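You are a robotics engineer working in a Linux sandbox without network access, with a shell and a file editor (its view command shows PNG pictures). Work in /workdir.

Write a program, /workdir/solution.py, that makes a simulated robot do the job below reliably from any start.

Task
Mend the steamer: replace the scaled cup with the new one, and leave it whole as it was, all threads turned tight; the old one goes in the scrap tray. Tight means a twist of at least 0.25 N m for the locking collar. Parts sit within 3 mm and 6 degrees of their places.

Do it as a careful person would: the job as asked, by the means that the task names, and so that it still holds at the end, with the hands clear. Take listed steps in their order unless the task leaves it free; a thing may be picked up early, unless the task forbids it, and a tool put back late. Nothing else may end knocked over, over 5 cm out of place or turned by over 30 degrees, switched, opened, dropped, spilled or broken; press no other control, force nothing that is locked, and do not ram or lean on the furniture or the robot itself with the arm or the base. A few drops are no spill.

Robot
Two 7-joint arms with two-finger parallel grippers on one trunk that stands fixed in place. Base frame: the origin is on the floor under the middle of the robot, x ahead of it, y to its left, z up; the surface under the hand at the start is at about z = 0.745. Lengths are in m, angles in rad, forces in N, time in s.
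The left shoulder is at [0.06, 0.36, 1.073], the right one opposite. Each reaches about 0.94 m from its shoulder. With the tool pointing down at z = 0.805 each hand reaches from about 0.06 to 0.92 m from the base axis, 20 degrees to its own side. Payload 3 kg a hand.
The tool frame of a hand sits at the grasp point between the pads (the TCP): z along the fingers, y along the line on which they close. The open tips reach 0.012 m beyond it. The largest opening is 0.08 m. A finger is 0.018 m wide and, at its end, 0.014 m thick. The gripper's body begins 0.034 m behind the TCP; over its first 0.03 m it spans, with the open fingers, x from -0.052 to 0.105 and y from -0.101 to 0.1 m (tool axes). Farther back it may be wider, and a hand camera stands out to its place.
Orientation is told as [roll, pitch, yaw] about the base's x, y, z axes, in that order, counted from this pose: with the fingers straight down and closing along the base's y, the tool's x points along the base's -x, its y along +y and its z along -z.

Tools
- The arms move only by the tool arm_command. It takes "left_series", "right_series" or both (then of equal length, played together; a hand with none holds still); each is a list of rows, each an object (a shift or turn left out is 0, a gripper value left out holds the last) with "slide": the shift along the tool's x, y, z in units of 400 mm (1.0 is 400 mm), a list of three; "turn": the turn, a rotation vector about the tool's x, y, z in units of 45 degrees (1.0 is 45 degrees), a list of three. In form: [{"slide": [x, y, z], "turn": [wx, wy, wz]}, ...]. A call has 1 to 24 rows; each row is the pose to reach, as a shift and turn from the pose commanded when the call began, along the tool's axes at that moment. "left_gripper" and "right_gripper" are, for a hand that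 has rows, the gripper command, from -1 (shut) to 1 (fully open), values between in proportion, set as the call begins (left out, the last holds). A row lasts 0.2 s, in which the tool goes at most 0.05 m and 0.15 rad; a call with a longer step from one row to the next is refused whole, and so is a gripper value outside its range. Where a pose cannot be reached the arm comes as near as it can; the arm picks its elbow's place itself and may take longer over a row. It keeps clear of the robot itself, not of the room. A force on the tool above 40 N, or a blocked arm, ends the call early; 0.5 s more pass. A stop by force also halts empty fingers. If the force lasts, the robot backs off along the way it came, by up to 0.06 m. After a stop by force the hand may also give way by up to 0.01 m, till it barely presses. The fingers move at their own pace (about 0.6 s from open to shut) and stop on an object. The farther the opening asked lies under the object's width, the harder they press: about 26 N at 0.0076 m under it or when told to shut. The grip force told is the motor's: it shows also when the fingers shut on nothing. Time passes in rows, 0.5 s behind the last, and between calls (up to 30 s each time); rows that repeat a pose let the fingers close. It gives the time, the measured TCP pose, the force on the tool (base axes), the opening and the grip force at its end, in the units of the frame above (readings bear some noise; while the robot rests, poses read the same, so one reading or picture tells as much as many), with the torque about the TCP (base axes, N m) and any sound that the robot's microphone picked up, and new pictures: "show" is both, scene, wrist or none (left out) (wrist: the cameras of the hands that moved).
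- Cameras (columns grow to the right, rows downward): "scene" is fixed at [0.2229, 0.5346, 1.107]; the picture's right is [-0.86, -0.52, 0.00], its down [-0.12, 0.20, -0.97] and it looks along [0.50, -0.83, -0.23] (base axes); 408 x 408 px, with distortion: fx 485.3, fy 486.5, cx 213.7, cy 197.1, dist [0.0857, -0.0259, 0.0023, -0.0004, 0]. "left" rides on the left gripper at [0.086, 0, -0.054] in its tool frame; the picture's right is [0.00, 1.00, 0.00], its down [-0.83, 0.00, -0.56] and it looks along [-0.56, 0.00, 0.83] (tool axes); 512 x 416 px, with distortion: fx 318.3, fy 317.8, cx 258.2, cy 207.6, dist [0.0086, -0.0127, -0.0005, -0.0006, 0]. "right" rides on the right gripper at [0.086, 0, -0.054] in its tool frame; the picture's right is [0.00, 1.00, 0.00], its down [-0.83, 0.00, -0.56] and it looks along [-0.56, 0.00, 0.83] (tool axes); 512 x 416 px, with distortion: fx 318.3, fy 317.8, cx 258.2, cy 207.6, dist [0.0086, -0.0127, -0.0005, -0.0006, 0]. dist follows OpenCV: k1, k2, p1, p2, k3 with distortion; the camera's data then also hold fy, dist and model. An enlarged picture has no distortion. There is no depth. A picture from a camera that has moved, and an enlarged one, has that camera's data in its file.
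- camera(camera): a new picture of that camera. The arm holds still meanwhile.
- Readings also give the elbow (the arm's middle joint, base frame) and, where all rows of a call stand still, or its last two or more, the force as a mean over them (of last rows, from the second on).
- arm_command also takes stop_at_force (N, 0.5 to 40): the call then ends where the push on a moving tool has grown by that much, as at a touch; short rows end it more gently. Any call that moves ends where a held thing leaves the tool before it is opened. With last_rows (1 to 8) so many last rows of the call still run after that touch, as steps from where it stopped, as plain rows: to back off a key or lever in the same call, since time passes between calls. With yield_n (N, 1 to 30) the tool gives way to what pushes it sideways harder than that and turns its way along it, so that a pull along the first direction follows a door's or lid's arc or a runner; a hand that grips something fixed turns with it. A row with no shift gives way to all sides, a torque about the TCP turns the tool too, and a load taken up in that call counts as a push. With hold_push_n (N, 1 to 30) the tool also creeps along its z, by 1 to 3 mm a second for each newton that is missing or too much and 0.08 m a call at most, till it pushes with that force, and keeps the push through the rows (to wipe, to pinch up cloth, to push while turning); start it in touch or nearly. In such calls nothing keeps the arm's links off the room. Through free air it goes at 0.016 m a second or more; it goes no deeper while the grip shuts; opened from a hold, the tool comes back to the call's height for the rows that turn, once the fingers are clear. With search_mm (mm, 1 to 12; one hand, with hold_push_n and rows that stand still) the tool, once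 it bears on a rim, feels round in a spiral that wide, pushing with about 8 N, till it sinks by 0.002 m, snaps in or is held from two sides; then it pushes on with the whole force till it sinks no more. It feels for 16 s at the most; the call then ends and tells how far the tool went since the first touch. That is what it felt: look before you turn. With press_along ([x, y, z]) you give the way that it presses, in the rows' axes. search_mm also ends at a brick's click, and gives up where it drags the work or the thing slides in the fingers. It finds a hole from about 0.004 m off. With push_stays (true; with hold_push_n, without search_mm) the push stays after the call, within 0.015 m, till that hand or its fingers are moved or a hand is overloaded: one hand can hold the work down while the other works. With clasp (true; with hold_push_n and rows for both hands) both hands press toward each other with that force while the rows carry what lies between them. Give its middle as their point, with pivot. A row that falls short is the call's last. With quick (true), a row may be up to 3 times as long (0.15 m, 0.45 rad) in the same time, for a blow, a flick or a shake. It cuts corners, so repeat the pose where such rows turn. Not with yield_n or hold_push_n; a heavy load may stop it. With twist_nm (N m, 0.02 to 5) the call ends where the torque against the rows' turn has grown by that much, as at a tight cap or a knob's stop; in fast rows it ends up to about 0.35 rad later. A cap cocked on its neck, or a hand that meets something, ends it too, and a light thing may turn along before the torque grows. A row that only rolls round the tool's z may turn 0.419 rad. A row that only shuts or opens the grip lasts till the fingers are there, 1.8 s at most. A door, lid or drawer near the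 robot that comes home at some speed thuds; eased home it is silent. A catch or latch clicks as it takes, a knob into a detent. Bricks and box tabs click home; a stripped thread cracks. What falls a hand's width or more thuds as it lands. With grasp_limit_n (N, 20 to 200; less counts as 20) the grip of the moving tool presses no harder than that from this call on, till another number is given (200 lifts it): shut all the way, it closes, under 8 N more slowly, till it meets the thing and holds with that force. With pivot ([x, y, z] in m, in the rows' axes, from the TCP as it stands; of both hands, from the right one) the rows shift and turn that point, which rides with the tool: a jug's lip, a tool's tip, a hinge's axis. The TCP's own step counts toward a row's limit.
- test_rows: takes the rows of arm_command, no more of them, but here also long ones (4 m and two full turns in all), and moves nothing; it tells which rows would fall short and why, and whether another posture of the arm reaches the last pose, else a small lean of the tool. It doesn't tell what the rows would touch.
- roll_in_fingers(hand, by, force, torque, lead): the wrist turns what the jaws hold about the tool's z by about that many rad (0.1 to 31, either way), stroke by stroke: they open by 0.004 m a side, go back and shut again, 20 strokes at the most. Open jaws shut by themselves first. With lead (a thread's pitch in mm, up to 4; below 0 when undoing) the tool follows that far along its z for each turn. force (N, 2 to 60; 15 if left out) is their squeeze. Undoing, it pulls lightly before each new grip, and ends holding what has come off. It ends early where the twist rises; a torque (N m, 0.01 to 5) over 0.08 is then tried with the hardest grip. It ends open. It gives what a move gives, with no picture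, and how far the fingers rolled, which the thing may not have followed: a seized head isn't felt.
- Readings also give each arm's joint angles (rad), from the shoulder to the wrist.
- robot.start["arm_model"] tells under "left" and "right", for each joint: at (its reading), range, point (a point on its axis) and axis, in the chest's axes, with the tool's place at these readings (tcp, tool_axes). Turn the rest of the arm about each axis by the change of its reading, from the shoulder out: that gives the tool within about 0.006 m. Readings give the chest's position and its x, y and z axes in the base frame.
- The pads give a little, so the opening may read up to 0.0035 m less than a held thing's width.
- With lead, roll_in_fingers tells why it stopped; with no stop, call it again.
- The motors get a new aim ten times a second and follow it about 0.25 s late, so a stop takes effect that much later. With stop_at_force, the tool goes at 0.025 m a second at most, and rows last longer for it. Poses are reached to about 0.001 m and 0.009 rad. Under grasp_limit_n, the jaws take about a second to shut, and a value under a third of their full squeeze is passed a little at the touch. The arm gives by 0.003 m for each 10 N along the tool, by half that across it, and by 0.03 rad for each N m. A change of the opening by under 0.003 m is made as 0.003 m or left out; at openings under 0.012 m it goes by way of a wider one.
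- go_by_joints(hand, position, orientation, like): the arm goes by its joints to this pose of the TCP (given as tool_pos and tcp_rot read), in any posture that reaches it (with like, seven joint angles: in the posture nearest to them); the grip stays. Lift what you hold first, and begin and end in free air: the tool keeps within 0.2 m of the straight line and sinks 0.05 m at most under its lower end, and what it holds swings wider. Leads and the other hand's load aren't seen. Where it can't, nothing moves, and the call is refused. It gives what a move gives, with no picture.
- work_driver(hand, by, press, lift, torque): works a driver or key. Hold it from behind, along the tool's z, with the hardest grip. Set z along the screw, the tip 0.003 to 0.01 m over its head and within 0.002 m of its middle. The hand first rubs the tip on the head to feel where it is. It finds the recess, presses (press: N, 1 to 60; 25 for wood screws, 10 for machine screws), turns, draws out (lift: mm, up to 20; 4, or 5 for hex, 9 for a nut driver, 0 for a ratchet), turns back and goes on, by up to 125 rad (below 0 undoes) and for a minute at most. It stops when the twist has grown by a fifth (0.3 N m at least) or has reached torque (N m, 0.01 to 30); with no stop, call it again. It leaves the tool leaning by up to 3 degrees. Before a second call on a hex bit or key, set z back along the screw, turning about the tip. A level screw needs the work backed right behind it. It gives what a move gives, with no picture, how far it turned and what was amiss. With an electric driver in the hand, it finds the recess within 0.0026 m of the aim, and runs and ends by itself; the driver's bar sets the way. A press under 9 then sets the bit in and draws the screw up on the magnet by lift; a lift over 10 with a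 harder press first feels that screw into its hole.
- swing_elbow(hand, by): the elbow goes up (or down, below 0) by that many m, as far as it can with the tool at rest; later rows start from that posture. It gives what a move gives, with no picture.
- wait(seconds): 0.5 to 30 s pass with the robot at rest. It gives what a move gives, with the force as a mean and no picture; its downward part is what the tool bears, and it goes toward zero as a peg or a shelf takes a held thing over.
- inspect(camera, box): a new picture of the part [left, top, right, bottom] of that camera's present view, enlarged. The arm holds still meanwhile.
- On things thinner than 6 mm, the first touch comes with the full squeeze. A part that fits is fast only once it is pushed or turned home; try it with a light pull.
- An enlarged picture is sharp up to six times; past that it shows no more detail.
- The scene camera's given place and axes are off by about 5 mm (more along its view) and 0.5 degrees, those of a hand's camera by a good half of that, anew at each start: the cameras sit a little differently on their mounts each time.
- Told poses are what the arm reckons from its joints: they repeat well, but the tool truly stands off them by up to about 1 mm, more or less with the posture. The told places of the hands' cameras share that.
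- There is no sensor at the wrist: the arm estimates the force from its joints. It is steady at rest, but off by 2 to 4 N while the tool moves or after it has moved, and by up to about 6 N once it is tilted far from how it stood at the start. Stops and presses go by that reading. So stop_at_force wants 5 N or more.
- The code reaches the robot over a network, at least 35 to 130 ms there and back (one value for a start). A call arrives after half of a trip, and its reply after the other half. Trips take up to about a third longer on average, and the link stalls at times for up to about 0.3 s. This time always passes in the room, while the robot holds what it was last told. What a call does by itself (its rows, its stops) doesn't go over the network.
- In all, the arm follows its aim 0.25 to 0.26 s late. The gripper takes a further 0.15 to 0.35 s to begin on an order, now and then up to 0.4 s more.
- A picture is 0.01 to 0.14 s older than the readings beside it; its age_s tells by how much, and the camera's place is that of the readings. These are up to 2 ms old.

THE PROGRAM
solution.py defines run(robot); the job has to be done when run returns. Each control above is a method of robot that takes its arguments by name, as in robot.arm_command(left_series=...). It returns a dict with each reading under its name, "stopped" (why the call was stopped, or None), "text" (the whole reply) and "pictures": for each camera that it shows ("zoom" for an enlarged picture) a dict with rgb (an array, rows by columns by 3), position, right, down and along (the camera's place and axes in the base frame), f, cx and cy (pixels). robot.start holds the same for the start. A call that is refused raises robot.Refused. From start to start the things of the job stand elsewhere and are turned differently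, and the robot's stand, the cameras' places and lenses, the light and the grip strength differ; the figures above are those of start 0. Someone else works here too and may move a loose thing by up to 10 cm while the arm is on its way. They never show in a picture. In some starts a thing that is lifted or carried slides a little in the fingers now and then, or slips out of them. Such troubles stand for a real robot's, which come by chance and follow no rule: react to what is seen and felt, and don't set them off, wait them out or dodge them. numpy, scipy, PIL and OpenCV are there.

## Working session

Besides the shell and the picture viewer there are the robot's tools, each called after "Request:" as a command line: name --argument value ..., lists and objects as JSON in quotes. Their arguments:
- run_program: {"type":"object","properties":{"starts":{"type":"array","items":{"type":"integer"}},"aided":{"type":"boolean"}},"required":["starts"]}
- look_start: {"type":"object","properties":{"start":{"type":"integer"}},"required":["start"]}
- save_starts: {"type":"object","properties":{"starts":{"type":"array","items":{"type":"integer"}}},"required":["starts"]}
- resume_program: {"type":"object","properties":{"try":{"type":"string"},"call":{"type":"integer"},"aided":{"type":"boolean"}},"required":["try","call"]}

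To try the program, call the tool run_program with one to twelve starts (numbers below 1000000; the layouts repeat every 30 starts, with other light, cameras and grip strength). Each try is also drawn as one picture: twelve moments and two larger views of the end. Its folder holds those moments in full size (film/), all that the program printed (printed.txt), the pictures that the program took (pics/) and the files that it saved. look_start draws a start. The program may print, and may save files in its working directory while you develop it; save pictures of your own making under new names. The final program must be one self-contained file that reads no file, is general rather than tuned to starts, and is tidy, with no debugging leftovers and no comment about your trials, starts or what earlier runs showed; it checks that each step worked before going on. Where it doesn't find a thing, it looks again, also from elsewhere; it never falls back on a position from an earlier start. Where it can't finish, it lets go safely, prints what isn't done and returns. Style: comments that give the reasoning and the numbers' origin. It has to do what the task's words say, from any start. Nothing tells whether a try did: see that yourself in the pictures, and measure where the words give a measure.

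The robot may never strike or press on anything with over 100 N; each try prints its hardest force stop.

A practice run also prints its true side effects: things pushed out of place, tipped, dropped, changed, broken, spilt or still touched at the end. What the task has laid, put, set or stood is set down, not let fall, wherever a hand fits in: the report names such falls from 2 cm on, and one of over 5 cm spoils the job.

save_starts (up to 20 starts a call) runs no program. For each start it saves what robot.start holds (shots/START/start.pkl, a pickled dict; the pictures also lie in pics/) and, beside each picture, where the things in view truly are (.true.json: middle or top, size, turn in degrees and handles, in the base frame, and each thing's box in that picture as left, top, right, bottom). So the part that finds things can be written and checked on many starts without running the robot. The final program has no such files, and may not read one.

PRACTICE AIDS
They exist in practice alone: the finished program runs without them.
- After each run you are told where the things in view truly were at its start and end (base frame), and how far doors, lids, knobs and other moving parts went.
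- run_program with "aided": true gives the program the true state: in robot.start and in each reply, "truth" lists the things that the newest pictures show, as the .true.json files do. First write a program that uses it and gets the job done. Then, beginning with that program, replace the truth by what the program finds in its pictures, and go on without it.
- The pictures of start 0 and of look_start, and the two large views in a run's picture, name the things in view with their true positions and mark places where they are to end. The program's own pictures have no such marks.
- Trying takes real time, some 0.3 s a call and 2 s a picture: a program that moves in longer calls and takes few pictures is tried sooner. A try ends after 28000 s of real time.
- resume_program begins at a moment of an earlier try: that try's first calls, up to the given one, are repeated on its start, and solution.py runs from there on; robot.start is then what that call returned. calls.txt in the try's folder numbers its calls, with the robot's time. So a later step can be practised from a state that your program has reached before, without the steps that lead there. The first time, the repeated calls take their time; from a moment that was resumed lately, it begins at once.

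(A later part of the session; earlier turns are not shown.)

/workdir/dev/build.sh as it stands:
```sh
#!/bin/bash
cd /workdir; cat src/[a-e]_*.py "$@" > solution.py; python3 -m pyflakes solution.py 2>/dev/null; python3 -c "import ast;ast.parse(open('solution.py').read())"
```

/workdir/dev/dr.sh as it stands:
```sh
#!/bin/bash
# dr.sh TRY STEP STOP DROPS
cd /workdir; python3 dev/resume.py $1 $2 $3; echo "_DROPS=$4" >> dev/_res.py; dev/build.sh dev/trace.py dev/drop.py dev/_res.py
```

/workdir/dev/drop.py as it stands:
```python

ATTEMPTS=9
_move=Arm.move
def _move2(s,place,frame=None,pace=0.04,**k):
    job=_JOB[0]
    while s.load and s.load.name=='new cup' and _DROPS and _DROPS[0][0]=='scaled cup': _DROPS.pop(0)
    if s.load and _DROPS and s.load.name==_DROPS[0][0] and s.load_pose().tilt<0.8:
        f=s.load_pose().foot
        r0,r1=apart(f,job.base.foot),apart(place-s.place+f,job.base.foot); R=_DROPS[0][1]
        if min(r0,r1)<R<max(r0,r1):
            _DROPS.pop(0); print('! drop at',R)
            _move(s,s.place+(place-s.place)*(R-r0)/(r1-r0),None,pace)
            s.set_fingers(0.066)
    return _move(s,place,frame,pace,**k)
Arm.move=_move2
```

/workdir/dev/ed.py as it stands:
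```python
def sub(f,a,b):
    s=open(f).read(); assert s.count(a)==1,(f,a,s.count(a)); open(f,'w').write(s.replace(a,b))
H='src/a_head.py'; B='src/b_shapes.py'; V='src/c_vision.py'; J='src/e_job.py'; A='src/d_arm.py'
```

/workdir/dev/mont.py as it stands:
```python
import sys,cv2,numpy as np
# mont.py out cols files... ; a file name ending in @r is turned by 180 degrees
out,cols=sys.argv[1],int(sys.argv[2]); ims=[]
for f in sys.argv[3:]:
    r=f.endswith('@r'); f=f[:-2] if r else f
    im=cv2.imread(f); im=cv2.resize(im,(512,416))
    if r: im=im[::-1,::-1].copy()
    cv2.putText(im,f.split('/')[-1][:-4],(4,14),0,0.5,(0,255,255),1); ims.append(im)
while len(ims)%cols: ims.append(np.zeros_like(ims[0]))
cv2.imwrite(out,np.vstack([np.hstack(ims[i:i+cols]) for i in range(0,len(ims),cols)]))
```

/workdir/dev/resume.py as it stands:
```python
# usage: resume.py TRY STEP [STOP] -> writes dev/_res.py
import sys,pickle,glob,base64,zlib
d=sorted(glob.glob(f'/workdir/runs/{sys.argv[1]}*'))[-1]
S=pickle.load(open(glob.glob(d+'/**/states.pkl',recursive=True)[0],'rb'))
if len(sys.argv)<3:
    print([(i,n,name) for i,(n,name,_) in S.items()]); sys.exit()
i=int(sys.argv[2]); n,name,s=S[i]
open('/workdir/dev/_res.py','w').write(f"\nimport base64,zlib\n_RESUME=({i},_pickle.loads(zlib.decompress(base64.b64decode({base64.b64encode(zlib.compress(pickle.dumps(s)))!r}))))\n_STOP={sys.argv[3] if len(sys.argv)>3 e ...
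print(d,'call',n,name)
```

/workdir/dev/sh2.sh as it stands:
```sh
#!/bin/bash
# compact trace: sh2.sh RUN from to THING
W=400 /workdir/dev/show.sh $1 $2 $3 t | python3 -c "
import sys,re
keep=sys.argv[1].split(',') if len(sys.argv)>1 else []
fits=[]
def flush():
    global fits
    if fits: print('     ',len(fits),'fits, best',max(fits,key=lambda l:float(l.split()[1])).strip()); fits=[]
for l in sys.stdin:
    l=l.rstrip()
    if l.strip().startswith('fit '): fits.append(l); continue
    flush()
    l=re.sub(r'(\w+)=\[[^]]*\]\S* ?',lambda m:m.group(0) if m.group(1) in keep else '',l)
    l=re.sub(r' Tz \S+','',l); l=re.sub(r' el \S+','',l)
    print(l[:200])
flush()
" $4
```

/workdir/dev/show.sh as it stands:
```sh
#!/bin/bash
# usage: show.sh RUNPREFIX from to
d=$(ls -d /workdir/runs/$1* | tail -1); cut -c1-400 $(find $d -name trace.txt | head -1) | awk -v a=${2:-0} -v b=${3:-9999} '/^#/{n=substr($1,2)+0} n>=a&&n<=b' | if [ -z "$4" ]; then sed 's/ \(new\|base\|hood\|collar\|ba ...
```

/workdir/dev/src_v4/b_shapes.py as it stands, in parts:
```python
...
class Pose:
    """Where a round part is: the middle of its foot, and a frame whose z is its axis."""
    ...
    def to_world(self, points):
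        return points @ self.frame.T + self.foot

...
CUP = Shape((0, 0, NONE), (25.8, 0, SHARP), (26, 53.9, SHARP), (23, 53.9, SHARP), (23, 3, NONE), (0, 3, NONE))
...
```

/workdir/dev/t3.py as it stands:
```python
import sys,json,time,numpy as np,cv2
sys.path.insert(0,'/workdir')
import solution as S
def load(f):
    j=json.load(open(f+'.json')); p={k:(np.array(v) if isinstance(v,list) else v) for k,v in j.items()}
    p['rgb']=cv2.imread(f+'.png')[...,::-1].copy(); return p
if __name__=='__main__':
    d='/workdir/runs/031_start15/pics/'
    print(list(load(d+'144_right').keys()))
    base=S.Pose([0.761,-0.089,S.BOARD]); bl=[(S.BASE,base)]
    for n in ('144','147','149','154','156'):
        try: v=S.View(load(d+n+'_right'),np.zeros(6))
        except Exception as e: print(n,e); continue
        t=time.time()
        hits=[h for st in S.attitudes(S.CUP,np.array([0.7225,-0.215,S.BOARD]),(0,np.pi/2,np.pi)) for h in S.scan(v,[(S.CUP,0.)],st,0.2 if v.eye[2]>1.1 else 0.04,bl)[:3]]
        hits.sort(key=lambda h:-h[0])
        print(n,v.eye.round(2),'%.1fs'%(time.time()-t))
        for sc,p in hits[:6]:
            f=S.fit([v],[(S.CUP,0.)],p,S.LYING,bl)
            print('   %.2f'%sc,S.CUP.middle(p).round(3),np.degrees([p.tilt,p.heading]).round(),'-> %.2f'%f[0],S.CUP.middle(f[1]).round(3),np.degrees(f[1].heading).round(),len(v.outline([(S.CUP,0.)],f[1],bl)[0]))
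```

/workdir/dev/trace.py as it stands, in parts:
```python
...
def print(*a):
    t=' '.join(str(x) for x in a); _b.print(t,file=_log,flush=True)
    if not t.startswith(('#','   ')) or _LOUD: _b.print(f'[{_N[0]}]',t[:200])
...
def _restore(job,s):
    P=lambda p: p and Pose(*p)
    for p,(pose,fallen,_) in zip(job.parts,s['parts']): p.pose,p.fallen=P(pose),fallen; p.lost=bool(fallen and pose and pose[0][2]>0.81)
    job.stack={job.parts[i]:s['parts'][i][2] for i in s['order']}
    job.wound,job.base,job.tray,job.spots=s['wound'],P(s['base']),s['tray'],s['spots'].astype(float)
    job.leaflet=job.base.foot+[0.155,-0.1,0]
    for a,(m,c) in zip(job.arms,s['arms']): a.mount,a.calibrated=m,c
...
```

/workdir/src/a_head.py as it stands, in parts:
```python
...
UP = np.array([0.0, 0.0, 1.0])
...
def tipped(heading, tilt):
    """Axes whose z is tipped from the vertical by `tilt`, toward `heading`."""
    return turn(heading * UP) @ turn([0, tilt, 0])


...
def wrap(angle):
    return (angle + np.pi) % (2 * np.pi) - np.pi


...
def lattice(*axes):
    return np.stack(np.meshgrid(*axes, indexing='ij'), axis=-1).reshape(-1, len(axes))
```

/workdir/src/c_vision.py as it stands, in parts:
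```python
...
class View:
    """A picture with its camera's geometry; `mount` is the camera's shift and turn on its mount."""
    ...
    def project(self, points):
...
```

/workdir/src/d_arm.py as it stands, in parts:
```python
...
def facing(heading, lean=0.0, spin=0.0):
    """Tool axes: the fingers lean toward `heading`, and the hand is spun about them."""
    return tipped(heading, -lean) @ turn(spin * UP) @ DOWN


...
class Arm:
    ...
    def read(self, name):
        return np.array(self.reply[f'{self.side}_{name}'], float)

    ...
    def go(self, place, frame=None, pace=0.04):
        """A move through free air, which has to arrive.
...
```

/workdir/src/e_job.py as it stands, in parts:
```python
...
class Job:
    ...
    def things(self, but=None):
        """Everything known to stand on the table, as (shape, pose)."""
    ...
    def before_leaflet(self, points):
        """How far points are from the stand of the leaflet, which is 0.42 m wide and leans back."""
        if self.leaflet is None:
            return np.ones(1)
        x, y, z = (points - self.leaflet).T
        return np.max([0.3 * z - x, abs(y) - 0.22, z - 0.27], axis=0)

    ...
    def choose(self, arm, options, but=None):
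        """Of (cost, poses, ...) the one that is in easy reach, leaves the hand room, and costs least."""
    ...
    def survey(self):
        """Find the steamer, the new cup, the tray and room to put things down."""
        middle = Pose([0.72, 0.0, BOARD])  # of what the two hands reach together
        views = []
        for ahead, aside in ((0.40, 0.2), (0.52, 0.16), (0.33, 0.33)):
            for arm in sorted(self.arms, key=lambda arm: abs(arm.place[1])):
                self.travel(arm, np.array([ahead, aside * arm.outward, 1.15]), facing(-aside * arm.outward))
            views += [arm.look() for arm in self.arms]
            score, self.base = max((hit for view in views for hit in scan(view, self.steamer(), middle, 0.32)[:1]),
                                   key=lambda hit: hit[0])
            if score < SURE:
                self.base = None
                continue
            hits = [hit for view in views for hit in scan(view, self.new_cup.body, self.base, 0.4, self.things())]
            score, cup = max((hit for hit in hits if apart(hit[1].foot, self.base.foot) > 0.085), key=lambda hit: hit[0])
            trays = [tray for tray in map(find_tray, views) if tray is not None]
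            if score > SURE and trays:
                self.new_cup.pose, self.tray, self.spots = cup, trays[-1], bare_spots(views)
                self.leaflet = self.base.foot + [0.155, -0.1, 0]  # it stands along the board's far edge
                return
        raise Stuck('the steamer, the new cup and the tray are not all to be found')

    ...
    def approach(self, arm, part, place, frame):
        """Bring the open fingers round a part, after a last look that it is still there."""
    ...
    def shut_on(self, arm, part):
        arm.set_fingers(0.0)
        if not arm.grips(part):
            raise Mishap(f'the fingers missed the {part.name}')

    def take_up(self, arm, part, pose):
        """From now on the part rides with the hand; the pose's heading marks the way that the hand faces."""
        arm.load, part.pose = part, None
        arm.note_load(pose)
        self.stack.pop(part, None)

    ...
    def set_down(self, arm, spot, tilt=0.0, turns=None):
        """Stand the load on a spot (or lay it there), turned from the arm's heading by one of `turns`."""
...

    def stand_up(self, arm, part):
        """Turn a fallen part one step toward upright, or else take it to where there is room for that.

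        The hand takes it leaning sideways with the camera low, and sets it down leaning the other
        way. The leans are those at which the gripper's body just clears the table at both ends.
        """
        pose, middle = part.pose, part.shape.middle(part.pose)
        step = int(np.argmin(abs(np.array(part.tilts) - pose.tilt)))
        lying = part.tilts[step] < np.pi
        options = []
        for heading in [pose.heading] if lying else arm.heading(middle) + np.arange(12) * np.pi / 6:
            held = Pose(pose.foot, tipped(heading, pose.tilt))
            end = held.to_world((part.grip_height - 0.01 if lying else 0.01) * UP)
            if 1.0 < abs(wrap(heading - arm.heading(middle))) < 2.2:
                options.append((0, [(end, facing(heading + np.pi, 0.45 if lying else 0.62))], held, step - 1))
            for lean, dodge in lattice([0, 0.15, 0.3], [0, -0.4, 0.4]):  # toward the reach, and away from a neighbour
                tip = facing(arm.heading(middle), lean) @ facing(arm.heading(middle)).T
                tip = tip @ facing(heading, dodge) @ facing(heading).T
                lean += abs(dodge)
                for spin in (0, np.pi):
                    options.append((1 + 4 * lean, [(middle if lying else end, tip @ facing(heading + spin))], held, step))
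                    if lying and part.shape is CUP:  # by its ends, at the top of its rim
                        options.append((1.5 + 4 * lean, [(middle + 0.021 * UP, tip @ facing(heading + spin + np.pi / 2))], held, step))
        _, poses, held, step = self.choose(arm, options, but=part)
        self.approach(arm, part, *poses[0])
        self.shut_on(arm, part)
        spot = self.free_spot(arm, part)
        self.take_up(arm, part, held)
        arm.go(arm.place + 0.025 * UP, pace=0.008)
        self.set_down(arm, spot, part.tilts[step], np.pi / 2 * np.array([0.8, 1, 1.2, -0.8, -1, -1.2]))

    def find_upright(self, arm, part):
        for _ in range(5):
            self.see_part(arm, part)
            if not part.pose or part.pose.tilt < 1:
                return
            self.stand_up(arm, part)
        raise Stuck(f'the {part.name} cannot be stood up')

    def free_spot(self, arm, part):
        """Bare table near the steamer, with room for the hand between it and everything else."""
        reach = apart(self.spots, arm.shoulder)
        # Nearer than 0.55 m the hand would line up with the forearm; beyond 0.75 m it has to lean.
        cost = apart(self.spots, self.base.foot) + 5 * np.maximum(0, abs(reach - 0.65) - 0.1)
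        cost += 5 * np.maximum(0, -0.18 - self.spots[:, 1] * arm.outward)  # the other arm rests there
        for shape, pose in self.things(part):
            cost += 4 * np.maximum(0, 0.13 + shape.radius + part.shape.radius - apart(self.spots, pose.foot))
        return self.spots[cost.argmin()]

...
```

```bash
cd /workdir; dev/sh2.sh 042 31 46 sca | cut -c1-190;  dev/sh2.sh 042 62 80 sca | cut -c1-190; dev/sh2.sh 042 119 136 new,base | cut -c1-190
```

```text
#31 pic left look_at<close_look<see_part sca=[0.713 -0.027 0.781]180y55 
      60 fits, best fit 0.92 [0.7138 -0.0280 0.8064]
! fallen scaled cup [ 0.714 -0.028  0.779] [180.  -1.]
#33 237.2 l _move2<go<travel [0.7145 -0.0273 0.8348] [-0.01 -0.00 0.52] F [0 -1 1] w 0.0719 q[0.6 1.0 -0.0 1.2 0.0 1.0 1.0]
#34 238.0 l set_fingers<approach<stand_up [0.7144 -0.0275 0.8338] [-0.01 -0.00 0.51] F [-0 -1 1] w 0.0719 q[0.6 1.0 -0.0 1.2 0.0 1.0 1.0]
#35 pic left approach<stand_up<find_upright sca=[0.713 -0.027 0.781]180y55 
      1 fits, best fit 0.77 [0.7135 -0.0277 0.8065]
#36 240.5 l _move2<approach<stand_up [0.7136 -0.0276 0.7969] [0.00 0.00 0.51] F [-1 -1 1] w 0.0719 q[0.6 1.0 -0.0 1.2 0.0 0.9 1.0]
#37 242.2 l set_fingers<shut_on<stand_up [0.7136 -0.0275 0.7969] [0.00 0.00 0.51] F [-1 -1 0] w 0.0515 q[0.6 1.0 -0.0 1.2 0.0 0.9 1.0]
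#38 243.7 l _move2<go<stand_up [0.7140 -0.0278 0.8214] [0.00 0.00 0.51] F [-1 -2 0] w 0.0515 q[0.6 1.0 -0.0 1.2 0.0 1.0 1.0]
#40 245.8 l _move2<go<travel [0.7133 -0.0280 0.8982] [0.00 0.00 0.51] F [-0 1 -1] w 0.0515 q[0.6 0.9 -0.0 1.2 0.0 1.1 1.0]
#41 247.1 l _move2<go<travel [0.6953 0.0519 0.8976] [0.01 -0.00 0.66] F [-1 -2 -0] w 0.0 q[0.5 0.7 -0.1 1.5 0.1 0.9 1.1] heard: thud | stopped in row 4 (left hand): the held thing left the t
scrap the scaled cup: the scaled cup slipped out of the fingers
#42 248.7 l back_off<attempt<run [0.6953 0.0518 0.8976] [0.01 -0.00 0.66] F [-1 -2 0] w 0.0 q[0.5 0.7 -0.1 1.5 0.1 0.9 1.1]
#43 250.0 l set_fingers<back_off<attempt [0.6953 0.0518 0.8976] [0.01 -0.00 0.66] F [-1 -2 0] w 0.03 q[0.5 0.7 -0.1 1.5 0.1 0.9 1.1]
#44 251.8 l _move2<back_off<attempt [0.6949 0.0520 0.9382] [0.01 -0.00 0.66] F [0 -1 1] w 0.03 q[0.5 0.6 -0.1 1.5 0.1 1.0 1.1]
#45 254.0 l _move2<go<travel [0.5565 -0.1004 1.1197] [-0.00 -0.00 -0.12] F [-1 -0 -0] w 0.03 q[0.7 0.4 0.1 1.4 -0.0 1.3 0.6]
#46 pic left overviews<see_tray<scrap sca=[0.751 -0.045 0.780]90y44 
       find_tray [ 0.67625 -0.1625   0.7575 ]
#62 pic left look_at<close_look<see_part sca=[0.751 -0.045 0.780]90y44 
      67 fits, best fit 0.89 [0.7335 -0.0261 0.7777]
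#63 308.4 l _move2<go<travel [0.7383 -0.0314 0.9225] [0.00 -0.00 -0.82] F [-1 -0 -0] w 0.03 q[0.5 1.0 0.1 1.0 -0.1 1.2 -0.3]
#64 pic left look_at<close_look<see_part sca=[0.751 -0.045 0.780]90y44 
      65 fits, best fit 0.89 [0.7333 -0.0261 0.7776]
! fallen scaled cup [ 0.752 -0.045  0.778] [ 90. 133.]
#66 313.5 l _move2<go<travel [0.7473 -0.0419 0.8343] [0.14 0.04 -2.38] F [1 -1 1] w 0.03 q[0.3 1.0 0.3 1.1 -0.3 0.9 -1.7]
#67 314.9 l set_fingers<approach<stand_up [0.7470 -0.0422 0.8340] [0.14 0.04 -2.38] F [0 -0 1] w 0.0719 q[0.3 1.0 0.3 1.1 -0.3 0.9 -1.7]
#68 pic left approach<stand_up<find_upright sca=[0.751 -0.045 0.780]90y44 
      1 fits, best fit 0.92 [0.7692 -0.0650 0.7784]
#69 317.4 l _move2<approach<stand_up [0.7517 -0.0457 0.7999] [0.14 0.04 -2.39] F [-0 -1 2] w 0.0719 q[0.4 1.1 0.3 1.0 -0.3 0.9 -1.7]
#70 318.7 l set_fingers<shut_on<stand_up [0.7516 -0.0458 0.8038] [0.14 0.04 -2.38] F [-2 -1 6] w 0.0043 q[0.4 1.1 0.3 1.0 -0.3 0.9 -1.7]
scrap the scaled cup: the fingers missed the scaled cup
#71 320.3 l back_off<attempt<run [0.7517 -0.0458 0.8039] [0.14 0.04 -2.39] F [-2 -1 6] w 0.0043 q[0.4 1.1 0.3 1.0 -0.3 0.9 -1.7]
#72 322.3 l set_fingers<back_off<attempt [0.7512 -0.0454 0.8046] [0.13 0.04 -2.39] F [-1 -1 0] w 0.0304 q[0.4 1.1 0.3 1.0 -0.3 0.9 -1.7]
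#73 324.1 l _move2<back_off<attempt [0.7468 -0.0424 0.8391] [0.14 0.04 -2.39] F [-0 -1 0] w 0.0304 q[0.3 1.0 0.3 1.1 -0.3 0.9 -1.7]
#74 328.7 l _move2<go<travel [0.5550 -0.0996 1.1201] [-0.00 -0.00 -0.12] F [-0 -1 0] w 0.0304 q[0.7 0.4 0.1 1.4 -0.0 1.3 0.6]
#75 pic left overviews<see_tray<scrap sca=[0.741 -0.031 0.781]y28 
       find_tray [ 0.67625 -0.1625   0.7575 ]
#76 331.2 l _move2<go<travel [0.7379 -0.0304 0.9220] [0.00 0.00 -0.81] F [-1 -1 -1] w 0.0304 q[0.5 1.0 0.1 1.0 -0.1 1.2 -0.3]
#77 pic left look_at<close_look<see_part sca=[0.741 -0.031 0.781]y28 
      61 fits, best fit 0.91 [0.7415 -0.0315 0.7527]
! fallen scaled cup [ 0.742 -0.032  0.78 ] [0. 0.]
#79 334.5 l _move2<go<travel [0.7395 -0.0281 0.8373] [0.00 -0.16 -0.93] F [-1 -2 2] w 0.0304 q[0.4 1.0 0.2 1.2 -0.1 0.8 -0.4]
#80 336.2 l set_fingers<approach<grasp [0.7395 -0.0281 0.8372] [-0.00 -0.16 -0.93] F [-1 -3 2] w 0.0723 q[0.4 1.0 0.2 1.2 -0.1 0.8 -0.4]
#119 pic left look_at<perched<see_part new=[0.745 0.135 0.866]y99 base=[0.761 0.109 0.796]y-88 
      118 fits, best fit 0.80 [0.7454 0.1349 0.8384]
! perched new cup 0.8 [0.745 0.135 0.865] 0.2
! fallen new cup [0.745 0.135 0.865] [  0. 111.]
#121 396.4 l _move2<go<travel [0.7450 0.1355 0.9196] [0.00 0.00 -0.32] F [1 -2 1] w 0.0719 q[0.3 0.7 -0.0 1.4 0.0 1.0 -0.0]
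#122 397.2 l set_fingers<approach<grasp [0.7449 0.1353 0.9196] [0.00 0.00 -0.32] F [1 -2 1] w 0.0719 q[0.3 0.7 -0.0 1.4 0.0 1.0 -0.0]
#123 pic left approach<grasp<fetch new=[0.745 0.135 0.866]y99 base=[0.761 0.109 0.796]y-88 
      1 fits, best fit 0.82 [0.7458 0.1347 0.8382]
#124 399.3 l _move2<approach<grasp [0.7449 0.1352 0.8928] [0.00 0.00 -0.32] F [0 -1 0] w 0.0719 q[0.3 0.7 -0.0 1.5 0.0 1.0 -0.0]
#125 400.9 l set_fingers<shut_on<grasp [0.7449 0.1352 0.8929] [0.00 0.00 -0.32] F [0 -1 0] w 0.0515 q[0.3 0.7 -0.0 1.5 0.0 1.0 -0.0]
#126 402.1 l _move2<go<lift_off [0.7451 0.1352 0.9047] [0.00 0.00 -0.32] F [0 -1 -1] w 0.0515 q[0.3 0.7 -0.0 1.5 0.0 1.0 -0.0]
#127 pic left lift_off<fetch<put_in new=[0.745 0.136 0.878]y99 base=[0.761 0.109 0.796]y-88 
       find_held 0.84 [0.7464 0.1350 0.8500] tilt 0.3  shift [-0.7 0.3 0.3]
      1 fits, best fit 0.88 [0.7615 0.1088 0.7530]
#128 403.8 l _move2<go<travel [0.7606 0.1083 0.9086] [-0.00 0.00 -0.34] F [-0 -0 -0] w 0.0515 q[0.3 0.8 -0.0 1.3 0.0 1.0 -0.0]
#129 pic left line_up<put_on<put_in new=[0.760 0.109 0.882]y97 base=[0.761 0.109 0.796]y-88 
       find_held 0.87 [0.7621 0.1081 0.8538] tilt 0.3  shift [-0.2 0.3 0.0]
      1 fits, best fit 0.88 [0.7615 0.1087 0.7529]
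#130 405.1 l _move2<go<travel [0.7609 0.1096 0.9034] [-0.00 0.01 -0.34] F [-0 0 -1] w 0.0515 q[0.3 0.8 -0.0 1.3 0.0 1.1 -0.0]
#131 406.2 l _move2<put_on<put_in [0.7601 0.1083 0.8962] [-0.00 0.01 -0.34] F [-1 -2 0] w 0.0515 q[0.3 0.8 -0.0 1.3 0.0 1.0 -0.0]
#132 409.4 l _move2<lower<put_on [0.7609 0.1082 0.8529] [-0.00 0.01 -0.34] F [-2 -1 1] w 0.0515 q[0.3 0.9 -0.0 1.3 0.0 1.0 -0.0] stopped in row 13 (left hand): force
#133 410.5 l set_fingers<let_go<put_on [0.7609 0.1082 0.8529] [-0.00 0.01 -0.34] F [-2 -1 1] w 0.0723 q[0.3 0.9 -0.0 1.3 0.0 1.0 -0.0]
#134 411.7 l _move2<go<let_go [0.7607 0.1080 0.8791] [-0.00 0.01 -0.34] F [-1 0 1] w 0.0723 q[0.3 0.8 -0.0 1.3 0.0 1.0 -0.0]
#135 415.1 l _move2<go<travel [0.3400 0.3800 1.1429] [-0.00 0.00 -0.00] F [-1 -1 2] w 0.0723 q[0.1 -0.9 -0.1 2.6 -0.1 1.4 0.1]
The steamer is mended, and the scaled cup is in the tray.
```

```bash
cd /workdir; python3 - <<'E'
import sys; sys.path.insert(0,'dev')
from ed import *
s=open(J).read(); i=s.index('    def stand_up('); j=s.index('    def find_upright(')
s=s[:i]+'''    def stand_up(self, arm, part):
        """Turn a fallen part one step toward upright, or else take it to where there is room for that.

        The hand takes it leaning sideways with the camera low, and sets it down leaning the other
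        way. The leans are those at which the gripper's body just clears the table at both ends.
        """
        pose, middle = part.pose, part.shape.middle(part.pose)
        step = int(np.argmin(abs(np.array(part.tilts) - pose.tilt)))
        lying, ahead = part.tilts[step] < np.pi, arm.heading(middle)
        options = []
        for heading in [pose.heading] if lying else ahead + np.arange(12) * np.pi / 6:
            held = Pose(pose.foot, tipped(heading, pose.tilt))
            end = held.to_world((part.grip_height - 0.01 if lying else 0.01) * UP)
            if 1.0 < abs(wrap(heading - ahead)) < 2.2:
                options.append((0, [(end, facing(heading + np.pi, 0.45 if lying else 0.62))], held, step - 1))
            # Just to move it, the hand may lean for its reach and to dodge a neighbour.
            for lean, dodge, spin in lattice([0, 0.15, 0.3], [0, -0.4, 0.4], [0, np.pi]):
                tip = facing(ahead, lean) @ facing(ahead).T @ facing(heading, dodge) @ facing(heading).T
                cost = 1 + 4 * (lean + abs(dodge))
                options.append((cost, [(middle if lying else end, tip @ facing(heading + spin))], held, step))
                if lying and part.shape is CUP and not dodge:  # the last resort: by its ends, at the top of its rim
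                    across = tip @ facing(heading + spin + np.pi / 2)
                    options.append((cost + 6, [(middle + 0.023 * UP, across)], held, step))
        _, poses, held, step = self.choose(arm, options, but=part)
        self.approach(arm, part, *poses[0])
        self.shut_on(arm, part)
        spot = self.free_spot(arm, part)
        self.take_up(arm, part, held)
        arm.go(arm.place + 0.025 * UP, pace=0.008)
        self.set_down(arm, spot, part.tilts[step], np.pi / 2 * np.array([0.8, 1, 1.2, -0.8, -1, -1.2]))

'''+s[j:]
open(J,'w').write(s)
E
dev/dr.sh 034_start8 4 5 "[('scaled cup',0.065),('new cup',0.055)]"
```

```text
/workdir/runs/034_start8 call 104 scrap the scaled cup
```

Request:
resume_program --try "034_start8" --call 104 --aided true

```text
start 8: the program ran to its end; ended at 468 s after 174 calls; force stops 0; side effects: none; picture: runs/043_start8/film.png
truly, at the start (base frame, m): new cup middle [0.596, 0.345, 0.781], turned 152.0 degrees; locking collar middle [0.66, 0.11, 0.866], turned -90.0 degrees; face hood middle [0.66, 0.11, 0.935], turned -90.0 degrees; scrap top [0.575, -0.165, 0.758], turned -90.0 degrees; scrap tray middle [0.575, -0.165, 0.765], turned -90.0 degrees
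truly, at the end (base frame, m): new cup middle [0.661, 0.11, 0.826], turned 123.0 degrees; herb basket middle [0.858, 0.258, 0.759], turned -74.0 degrees; vent lid middle [0.858, 0.259, 0.78], turned -73.0 degrees; locking collar middle [0.359, -0.101, 0.781], turned -41.0 degrees; scaled cup middle [0.576, -0.163, 0.785], turned -157.0 degrees; scrap top [0.575, -0.165, 0.758], turned -90.0 degrees
[12] ! drop at 0.065
[14] scrap the scaled cup: the scaled cup slipped out of the fingers
[25] ! perched scaled cup 0.34 [0.663 0.11  0.831] 3.0
[31] ! fallen scaled cup [ 0.601 -0.035  0.78 ] [180.   0.]
[47] ! fallen scaled cup [0.44  0.068 0.77 ] [180.  -5.]
[68] ! fallen scaled cup [0.438 0.072 0.772] [90. 35.]
[87] ! fallen scaled cup [0.441 0.071 0.771] [0. 3.]
[107] ! fallen scaled cup [ 0.577 -0.162  0.785] [ 0. -0.]
[119] ! drop at 0.055
[121] put on the new cup: the new cup slipped out of the fingers
[130] ! perched new cup 0.61 [0.663 0.11  0.811] 2.0
[138] ! fallen new cup [0.655 0.212 0.778] [ 90. 108.]
[156] ! fallen new cup [0.591 0.502 0.771] [0. 1.]
[174] The steamer is mended, and the scaled cup is in the tray.
```

```bash
cd /workdir; ls runs/034_start8/pics | head -8; P=runs/034_start; python3 dev/mont.py dev/m.png 4 $(for s in 7 8 9 10; do ls $P$s/pics/*.png | grep -v 000_ | head -2 | sed 's/$/@r/'; done)
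```

```text
000_left.json
000_left.png
000_right.json
000_right.png
000_scene.json
000_scene.png
003_left.json
003_left.png
```

View /workdir/dev/m.png

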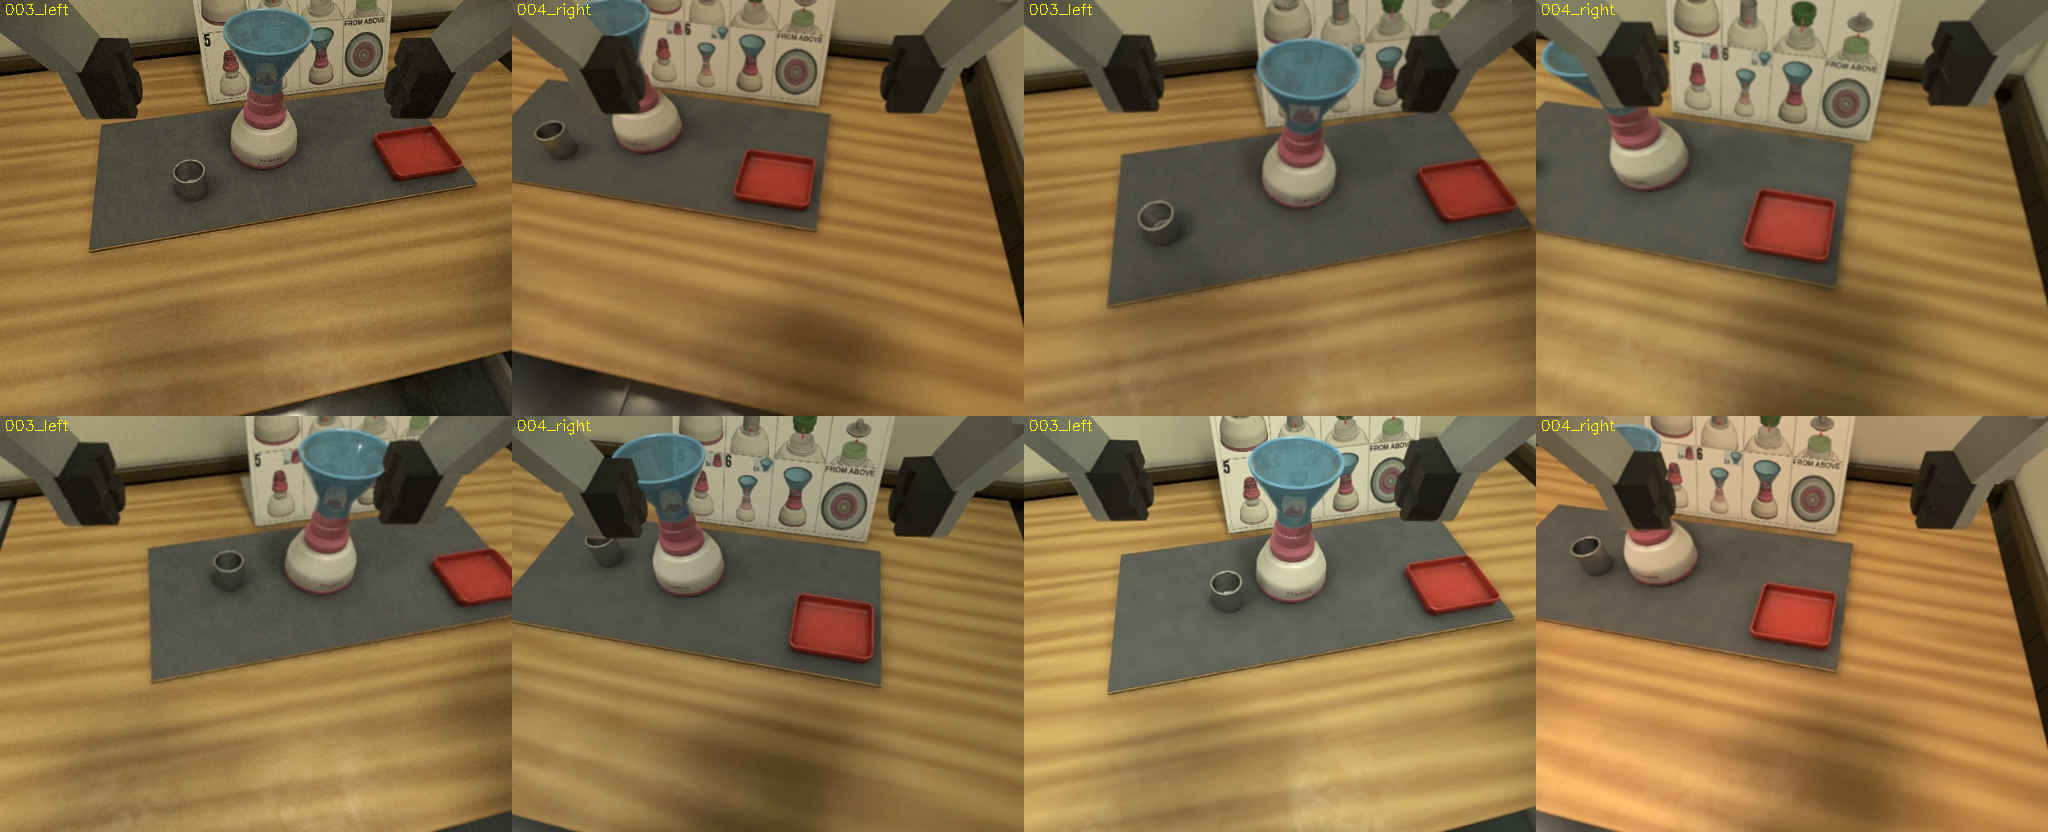

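```bash
cd /workdir; python3 - <<'E'
import sys; sys.path.insert(0,'dev')
from t3 import *
from scipy.optimize import least_squares
def ground(run,n,uv,z=0.745):
    v=S.View(load(f'runs/{run}/pics/{n}'),np.zeros(6)); t=np.array([511-uv[0],415-uv[1]])
    return least_squares(lambda p:v.project(np.r_[p,z])-t,[0.8,0]).x
for run,n,uv,Sx in (('034_start7','003_left',(211,103),(0.76,0.11)),('034_start7','004_right',(820-512,104),(0.76,0.11)),('034_start8','003_left',(1267-1024,126),(0.66,0.11)),('034_start8','004_right',(1871-1536,139),(0.66,0.11)),('034_start9','003_left',(256,524-416),(0.71,0.01)),('034_start9','004_right',(866-512,540-416),(0.71,0.01))):
    print(run,n,(ground(run,n,uv)-Sx).round(3))
E
```

```text
034_start7 003_left [0.159 0.081]
034_start7 004_right [ 0.161 -0.332]
034_start8 003_left [0.167 0.027]
034_start8 004_right [ 0.158 -0.397]
034_start9 003_left [0.171 0.086]
034_start9 004_right [ 0.16  -0.334]
```

```bash
cd /workdir; python3 - <<'E'
import sys; sys.path.insert(0,'dev')
from ed import *
sub(J,'''        """How far points are from the stand of the leaflet, which is 0.42 m wide and leans back."""
''','''        """How far points are from where the leaflet stands: 0.27 m high, and leaning back."""
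''')
sub(J,"abs(y) - 0.22, z - 0.27]","y, z - 0.27]")
sub(J,'''self.base.foot + [0.155, -0.1, 0]  # it stands along the board's far edge''','''self.base.foot + [0.155, 0.14, 0]  # the board's far edge, from here to the right''')
sub(J,'''        for shape, pose in self.things(part):
            cost +=''','''        cost += 4 * np.maximum(0, 0.13 - self.before_leaflet(self.spots))
        for shape, pose in self.things(part):
            cost +=''')
sub('dev/trace.py',"[0.155,-0.1,0]","[0.155,0.14,0]")
E
dev/dr.sh 034_start10 4 5 "[('scaled cup',0.02),('new cup',0.075)]"
```

```text
/workdir/runs/034_start10 call 104 scrap the scaled cup
```

Request:
resume_program --try "034_start10" --call 104 --aided true

```text
start 10: the program ran to its end; ended at 356 s after 111 calls; force stops 0; side effects: none; picture: runs/044_start10/film.png
truly, at the start (base frame, m): new cup middle [0.673, 0.229, 0.781], turned 90.0 degrees; vent lid middle [0.71, 0.11, 0.872], turned -90.0 degrees; locking collar middle [0.71, 0.11, 0.866], turned -90.0 degrees; face hood middle [0.71, 0.11, 0.935], turned -90.0 degrees; scrap top [0.625, -0.165, 0.758], turned -90.0 degrees; scrap tray middle [0.625, -0.165, 0.765], turned -90.0 degrees
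truly, at the end (base frame, m): new cup middle [0.71, 0.109, 0.826], turned 95.0 degrees; herb basket middle [0.382, -0.129, 0.759], turned -118.0 degrees; vent lid middle [0.382, -0.129, 0.78], turned -124.0 degrees; locking collar middle [0.492, 0.03, 0.781], turned -20.0 degrees; face hood middle [0.699, 0.508, 0.789], turned -59.0 degrees; scaled cup middle [0.626, -0.162, 0.785], turned -76.0 degrees; scrap top [0.625, -0.165, 0.758], turned -90.0 degrees
[12] ! drop at 0.02
[14] scrap the scaled cup: the scaled cup slipped out of the fingers
[25] ! perched scaled cup 0.84 [0.703 0.089 0.865] 0.4
[25] ! fallen scaled cup [0.703 0.089 0.865] [ 0. 65.]
[37] scrap the scaled cup: the scaled cup slipped out of the fingers
[44] ! fallen scaled cup [ 0.671 -0.018  0.78 ] [0. 0.]
[64] ! fallen scaled cup [ 0.625 -0.163  0.785] [0. 0.]
[74] ! drop at 0.075
[76] put on the new cup: the new cup slipped out of the fingers
[85] ! perched new cup 0.36 [0.71  0.108 0.828] 3.2
[91] ! perched new cup 0.39 [0.679 0.204 0.785] 19.2
[95] ! fallen new cup [0.679 0.212 0.78 ] [ 0. -0.]
[111] The steamer is mended, and the scaled cup is in the tray.
```

```bash
cd /workdir; ls runs | tail -5; wc -l src/*; dev/sh2.sh 044 76 96 new | cut -c1-170
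```

```text
040_start9
041_start9
042_start7
043_start8
044_start10
   62 src/a_head.py
  158 src/b_shapes.py
  276 src/c_vision.py
  175 src/d_arm.py
  706 src/e_job.py
 1377 total
#76 278.6 l set_fingers<_move2<go [0.6877 0.1791 0.9055] [0.00 -0.00 -0.62] F [0 1 2] w 0.0657 q[0.2 0.5 0.1 1.8 -0.1 0.8 -0.3]
put on the new cup: the new cup slipped out of the fingers
#77 280.1 l back_off<attempt<run [0.6876 0.1791 0.9055] [0.00 -0.00 -0.62] F [0 1 2] w 0.0657 q[0.2 0.5 0.1 1.8 -0.1 0.8 -0.3]
#78 281.1 l set_fingers<back_off<attempt [0.6876 0.1791 0.9055] [0.00 -0.00 -0.62] F [0 0 2] w 0.0719 q[0.2 0.5 0.1 1.8 -0.1 0.8 -0.3]
#79 282.9 l _move2<back_off<attempt [0.6871 0.1792 0.9455] [0.00 -0.00 -0.62] F [1 1 0] w 0.0719 q[0.2 0.4 0.1 1.8 -0.1 0.9 -0.3]
#80 284.3 l _move2<go<travel [0.6898 0.1160 0.9337] [0.00 0.00 -0.36] F [1 -0 0] w 0.0719 q[0.3 0.5 0.1 1.7 -0.1 0.9 0.0]
#81 pic left look_at<close_look<see_steamer new=[0.680 0.213 0.781]y83 
      4 fits, best fit 0.93 [0.7094 0.1083 0.7532]
#82 287.5 l _move2<go<travel [0.7104 0.1182 0.9763] [0.00 -0.00 -1.67] F [2 -0 -0] w 0.0719 q[0.1 0.6 0.3 1.6 -0.2 1.1 -1.2]
#83 pic left look_at<perched<see_part new=[0.680 0.213 0.781]y83 
#84 292.7 l _move2<go<travel [0.7038 0.1010 0.9752] [0.00 -0.00 0.93] F [0 -1 1] w 0.0719 q[0.5 0.5 -0.1 1.6 0.1 1.0 1.3]
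#85 pic left look_at<perched<see_part new=[0.680 0.213 0.781]y83 
      118 fits, best fit 0.53 [0.7104 0.1077 0.8004]
! perched new cup 0.36 [0.71  0.108 0.828] 3.2
#86 300.7 l _move2<go<travel [0.6839 0.1797 0.8875] [0.00 0.01 -0.28] F [0 -1 0] w 0.0719 q[0.2 0.5 0.1 1.8 -0.1 0.8 0.0]
#87 pic left look_at<close_look<see_part new=[0.680 0.213 0.781]y83 
      52 fits, best fit 0.36 [0.6911 0.1326 0.7795]
#88 306.1 l _move2<go<travel [0.6881 0.1886 0.9024] [0.00 0.00 -1.58] F [2 -1 0] w 0.0719 q[-0.0 0.5 0.3 1.8 -0.2 0.8 -1.2]
#89 pic left look_at<perched<see_part new=[0.680 0.213 0.781]y83 
#90 311.2 l _move2<go<travel [0.6829 0.1710 0.9026] [-0.01 0.00 1.02] F [1 -0 0] w 0.0719 q[0.4 0.5 -0.1 1.8 0.1 0.8 1.3]
#91 pic left look_at<perched<see_part new=[0.680 0.213 0.781]y83 
      96 fits, best fit 0.51 [0.6784 0.1929 0.7614]
! perched new cup 0.39 [0.679 0.204 0.785] 19.2
#92 318.1 l _move2<go<travel [0.5676 0.1782 1.1206] [0.00 0.00 -0.01] F [2 1 1] w 0.0719 q[0.4 -0.1 -0.0 2.0 -0.0 1.2 0.3]
#93 pic left overviews<guesses<see_part new=[0.680 0.213 0.781]y83 
#94 330.6 l _move2<go<travel [0.6763 0.2125 0.8915] [-0.00 0.00 -0.23] F [2 -1 1] w 0.0719 q[0.3 0.5 -0.1 1.9 0.1 0.8 -0.0]
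#95 pic left look_at<close_look<see_part new=[0.680 0.213 0.781]y83 
      58 fits, best fit 0.81 [0.6785 0.2123 0.7535]
! fallen new cup [0.679 0.212 0.78 ] [ 0. -0.]
```

```bash
cd /workdir; dev/dr.sh 034_start10 1 3 "[('face hood',0.2),('locking collar',0.06),('herb basket',0.07)]"
```

```text
/workdir/runs/034_start10 call 4 take off the face hood
```

Request:
resume_program --try "034_start10" --call 4 --aided true

```text
start 10: the program ran to its end; ended at 446 s after 271 calls; force stops 0; side effects: none; picture: runs/045_start10/film.png
truly, at the start (base frame, m): new cup middle [0.673, 0.229, 0.781], turned 90.0 degrees; vent lid middle [0.71, 0.11, 0.872], turned -90.0 degrees; locking collar middle [0.71, 0.11, 0.866], turned -90.0 degrees; face hood middle [0.71, 0.11, 0.935], turned -90.0 degrees; scrap top [0.625, -0.165, 0.758], turned -90.0 degrees; scrap tray middle [0.625, -0.165, 0.765], turned -90.0 degrees
truly, at the end (base frame, m): new cup middle [0.673, 0.229, 0.781], turned 90.0 degrees; vent lid middle [0.712, 0.109, 0.872], turned -90.0 degrees; locking collar middle [0.715, 0.106, 0.879], turned 63.0 degrees; face hood middle [0.71, 0.492, 0.789], turned -61.0 degrees; scrap top [0.625, -0.165, 0.758], turned -90.0 degrees
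[29] ! drop at 0.2
[31] take off the face hood: the face hood slipped out of the fingers
[36] ! fallen face hood [0.698 0.332 0.798] [0. 0.]
[40] take off the face hood: the face hood is no longer where it was
[45] ! fallen face hood [0.699 0.338 0.797] [ 0. -2.]
[95] take off the locking collar: the locking collar slipped out of the fingers
[117] take off the locking collar: the steamer is not to be found as it should be
[138] take off the locking collar: the steamer is not to be found as it should be
[159] take off the locking collar: the steamer is not to be found as it should be
[180] take off the locking collar: the steamer is not to be found as it should be
[203] take off the locking collar: the steamer is not to be found as it should be
[225] take off the locking collar: the steamer is not to be found as it should be
[246] take off the locking collar: the steamer is not to be found as it should be
[267] take off the locking collar: the steamer is not to be found as it should be
[271] Not done: take off the locking collar; take off the herb basket
```

```bash
cd /workdir; dev/sh2.sh 045 29 46 hood | cut -c1-170 | grep -v "^#.*\(travel\|back_off\)"; dev/sh2.sh 045 84 103 collar,base | cut -c1-230; P=runs/045_start10/pics; ls $P/*.png | sed 's/.*\///' | tr '\n' ' ' | cut -c1-500
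```

```text
#31 46.3 l set_fingers<_move2<go [0.6949 0.3615 0.8445] [-0.48 0.02 0.26] F [3 0 -0] w 0.066 q[-0.3 0.6 0.2 1.9 0.6 0.7 -0.3]
take off the face hood: the face hood slipped out of the fingers
#36 pic left look_at<close_look<see_part hood=[0.700 0.339 0.798]y-74 
      3 fits, best fit 0.56 [0.6976 0.3316 0.7535]
! fallen face hood [0.698 0.332 0.798] [0. 0.]
#39 56.4 l set_fingers<approach<grasp [0.6741 0.4011 0.8666] [-0.47 0.00 0.33] F [-1 0 1] w 0.0307 q[-0.3 0.5 0.2 2.0 0.6 0.7 -0.3]
#40 pic left approach<grasp<fetch hood=[0.700 0.339 0.798]y-74 
      1 fits, best fit 0.31 [0.6983 0.3327 0.7526]
take off the face hood: the face hood is no longer where it was
#45 pic left look_at<close_look<see_part hood=[0.700 0.339 0.798]y-74 
      4 fits, best fit 0.94 [0.6986 0.3380 0.7525]
! fallen face hood [0.699 0.338 0.797] [ 0. -2.]
#84 130.6 l set_fingers<shut_on<grip_collar [0.7102 0.1096 0.8905] [0.00 -0.00 -3.04] F [3 -0 1] w 0.0539 q[-0.1 0.7 0.6 1.6 -0.5 1.0 -2.4]
#85 132.4 l press<unscrew<fetch [0.7103 0.1095 0.8905] [0.00 -0.00 -3.04] F [0 1 10] w 0.0539 q[-0.1 0.7 0.6 1.6 -0.5 1.0 -2.4]
#86 136.8 l roll<unscrew<fetch [0.7105 0.1098 0.8920] [0.00 0.00 0.76] F [-0 -0 9] w 0.0539 q[0.5 0.7 -0.1 1.6 0.1 0.9 1.1]
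#87 138.5 l press<grip_collar<unscrew [0.7105 0.1098 0.8920] [0.00 0.00 0.76] F [1 -1 2] w 0.0539 q[0.5 0.7 -0.1 1.6 0.1 0.9 1.1]
#88 139.7 l set_fingers<grip_collar<unscrew [0.7104 0.1098 0.8910] [0.00 0.00 0.76] F [2 0 -1] w 0.0719 q[0.5 0.7 -0.1 1.6 0.1 0.9 1.1]
#89 142.3 l roll<grip_collar<unscrew [0.7100 0.1103 0.8912] [0.00 0.00 -2.87] F [3 1 1] w 0.0719 q[-0.1 0.7 0.5 1.6 -0.4 1.0 -2.3]
#90 143.5 l _move2<go<grip_collar [0.7108 0.1094 0.8922] [0.00 -0.00 -3.05] F [3 0 -0] w 0.0719 q[-0.1 0.7 0.6 1.6 -0.5 1.0 -2.4]
#91 145.4 l set_fingers<shut_on<grip_collar [0.7108 0.1096 0.8923] [0.00 -0.00 -3.05] F [2 0 -0] w 0.0542 q[-0.1 0.7 0.6 1.6 -0.5 1.0 -2.4]
#92 147.2 l press<unscrew<fetch [0.7109 0.1096 0.8922] [0.00 0.00 -3.05] F [-1 2 9] w 0.0542 q[-0.1 0.7 0.6 1.6 -0.5 1.0 -2.4]
#93 151.6 l roll<unscrew<fetch [0.7112 0.1094 0.8928] [0.00 0.00 0.75] F [-4 1 10] w 0.0542 q[0.5 0.7 -0.1 1.6 0.1 0.9 1.1]
#94 153.3 l press<unscrew<fetch [0.7112 0.1095 0.8928] [0.00 0.00 0.75] F [0 -0 2] w 0.0542 q[0.5 0.7 -0.1 1.6 0.1 0.9 1.1]
#95 155.8 l _move2<go<lift_off [0.7108 0.1099 0.9545] [0.00 0.00 0.75] F [3 -0 1] w 0.0443 q[0.5 0.6 -0.1 1.6 0.1 1.0 1.1] stopped in row 9 (left hand): the held thing left the tool; the commanded pos
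take off the locking collar: the locking collar slipped out of the fingers
#96 157.4 l back_off<attempt<run [0.7109 0.1099 0.9545] [0.00 0.00 0.75] F [3 -0 1] w 0.0 q[0.5 0.6 -0.1 1.6 0.1 1.0 1.1]
#97 158.9 l set_fingers<back_off<attempt [0.7109 0.1099 0.9545] [0.00 0.00 0.75] F [3 -0 1] w 0.0301 q[0.5 0.6 -0.1 1.6 0.1 1.0 1.1]
#98 160.7 l _move2<back_off<attempt [0.7108 0.1102 0.9946] [0.00 0.00 0.75] F [2 0 -0] w 0.0301 q[0.5 0.5 -0.1 1.5 0.1 1.1 1.1]
#99 163.3 l _move2<go<travel [0.6894 0.1161 0.9549] [0.00 -0.00 -0.37] F [3 -0 -0] w 0.0301 q[0.3 0.5 0.1 1.7 -0.0 1.0 0.0]
#100 pic left look_at<close_look<see_steamer collar=[0.715 0.106 0.879]9y63 base=[0.711 0.110 0.796]y-90 
      2 fits, best fit 0.46 [0.7101 0.1087 0.7527]
#101 165.4 l _move2<go<travel [0.5889 0.1087 1.1204] [0.00 -0.00 -0.00] F [1 0 -0] w 0.0301 q[0.4 0.1 0.1 1.8 -0.0 1.2 0.4]
#102 pic left overviews<guesses<see_steamer collar=[0.715 0.106 0.879]9y63 base=[0.711 0.110 0.796]y-90
#103 170.6 l _move2<go<travel [0.6863 0.1177 0.9542] [-0.00 0.00 -0.36] F [2 1 1] w 0.0301 q[0.3 0.5 0.1 1.7 -0.0 1.0 0.0]
004_right.png 008_left.png 011_left.png 014_left.png 016_left.png 018_left.png 021_left.png 023_left.png 030_left.png 036_left.png 048_left.png 053_left.png 059_left.png 064_left.png 072_left.png 081_left.png 085_left.png 129_left.png 131_left.png 133_left.png 136_left.png 138_left.png 140_left.png 143_left.png 146_left.png 149_left.png 154_left.png 156_left.png 159_left.png 161_left.png 163_left.png 165_left.png 168_left.png 170_left.png 172_left.png 178_left.png 180_left.png 182_left.png 184_l
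```

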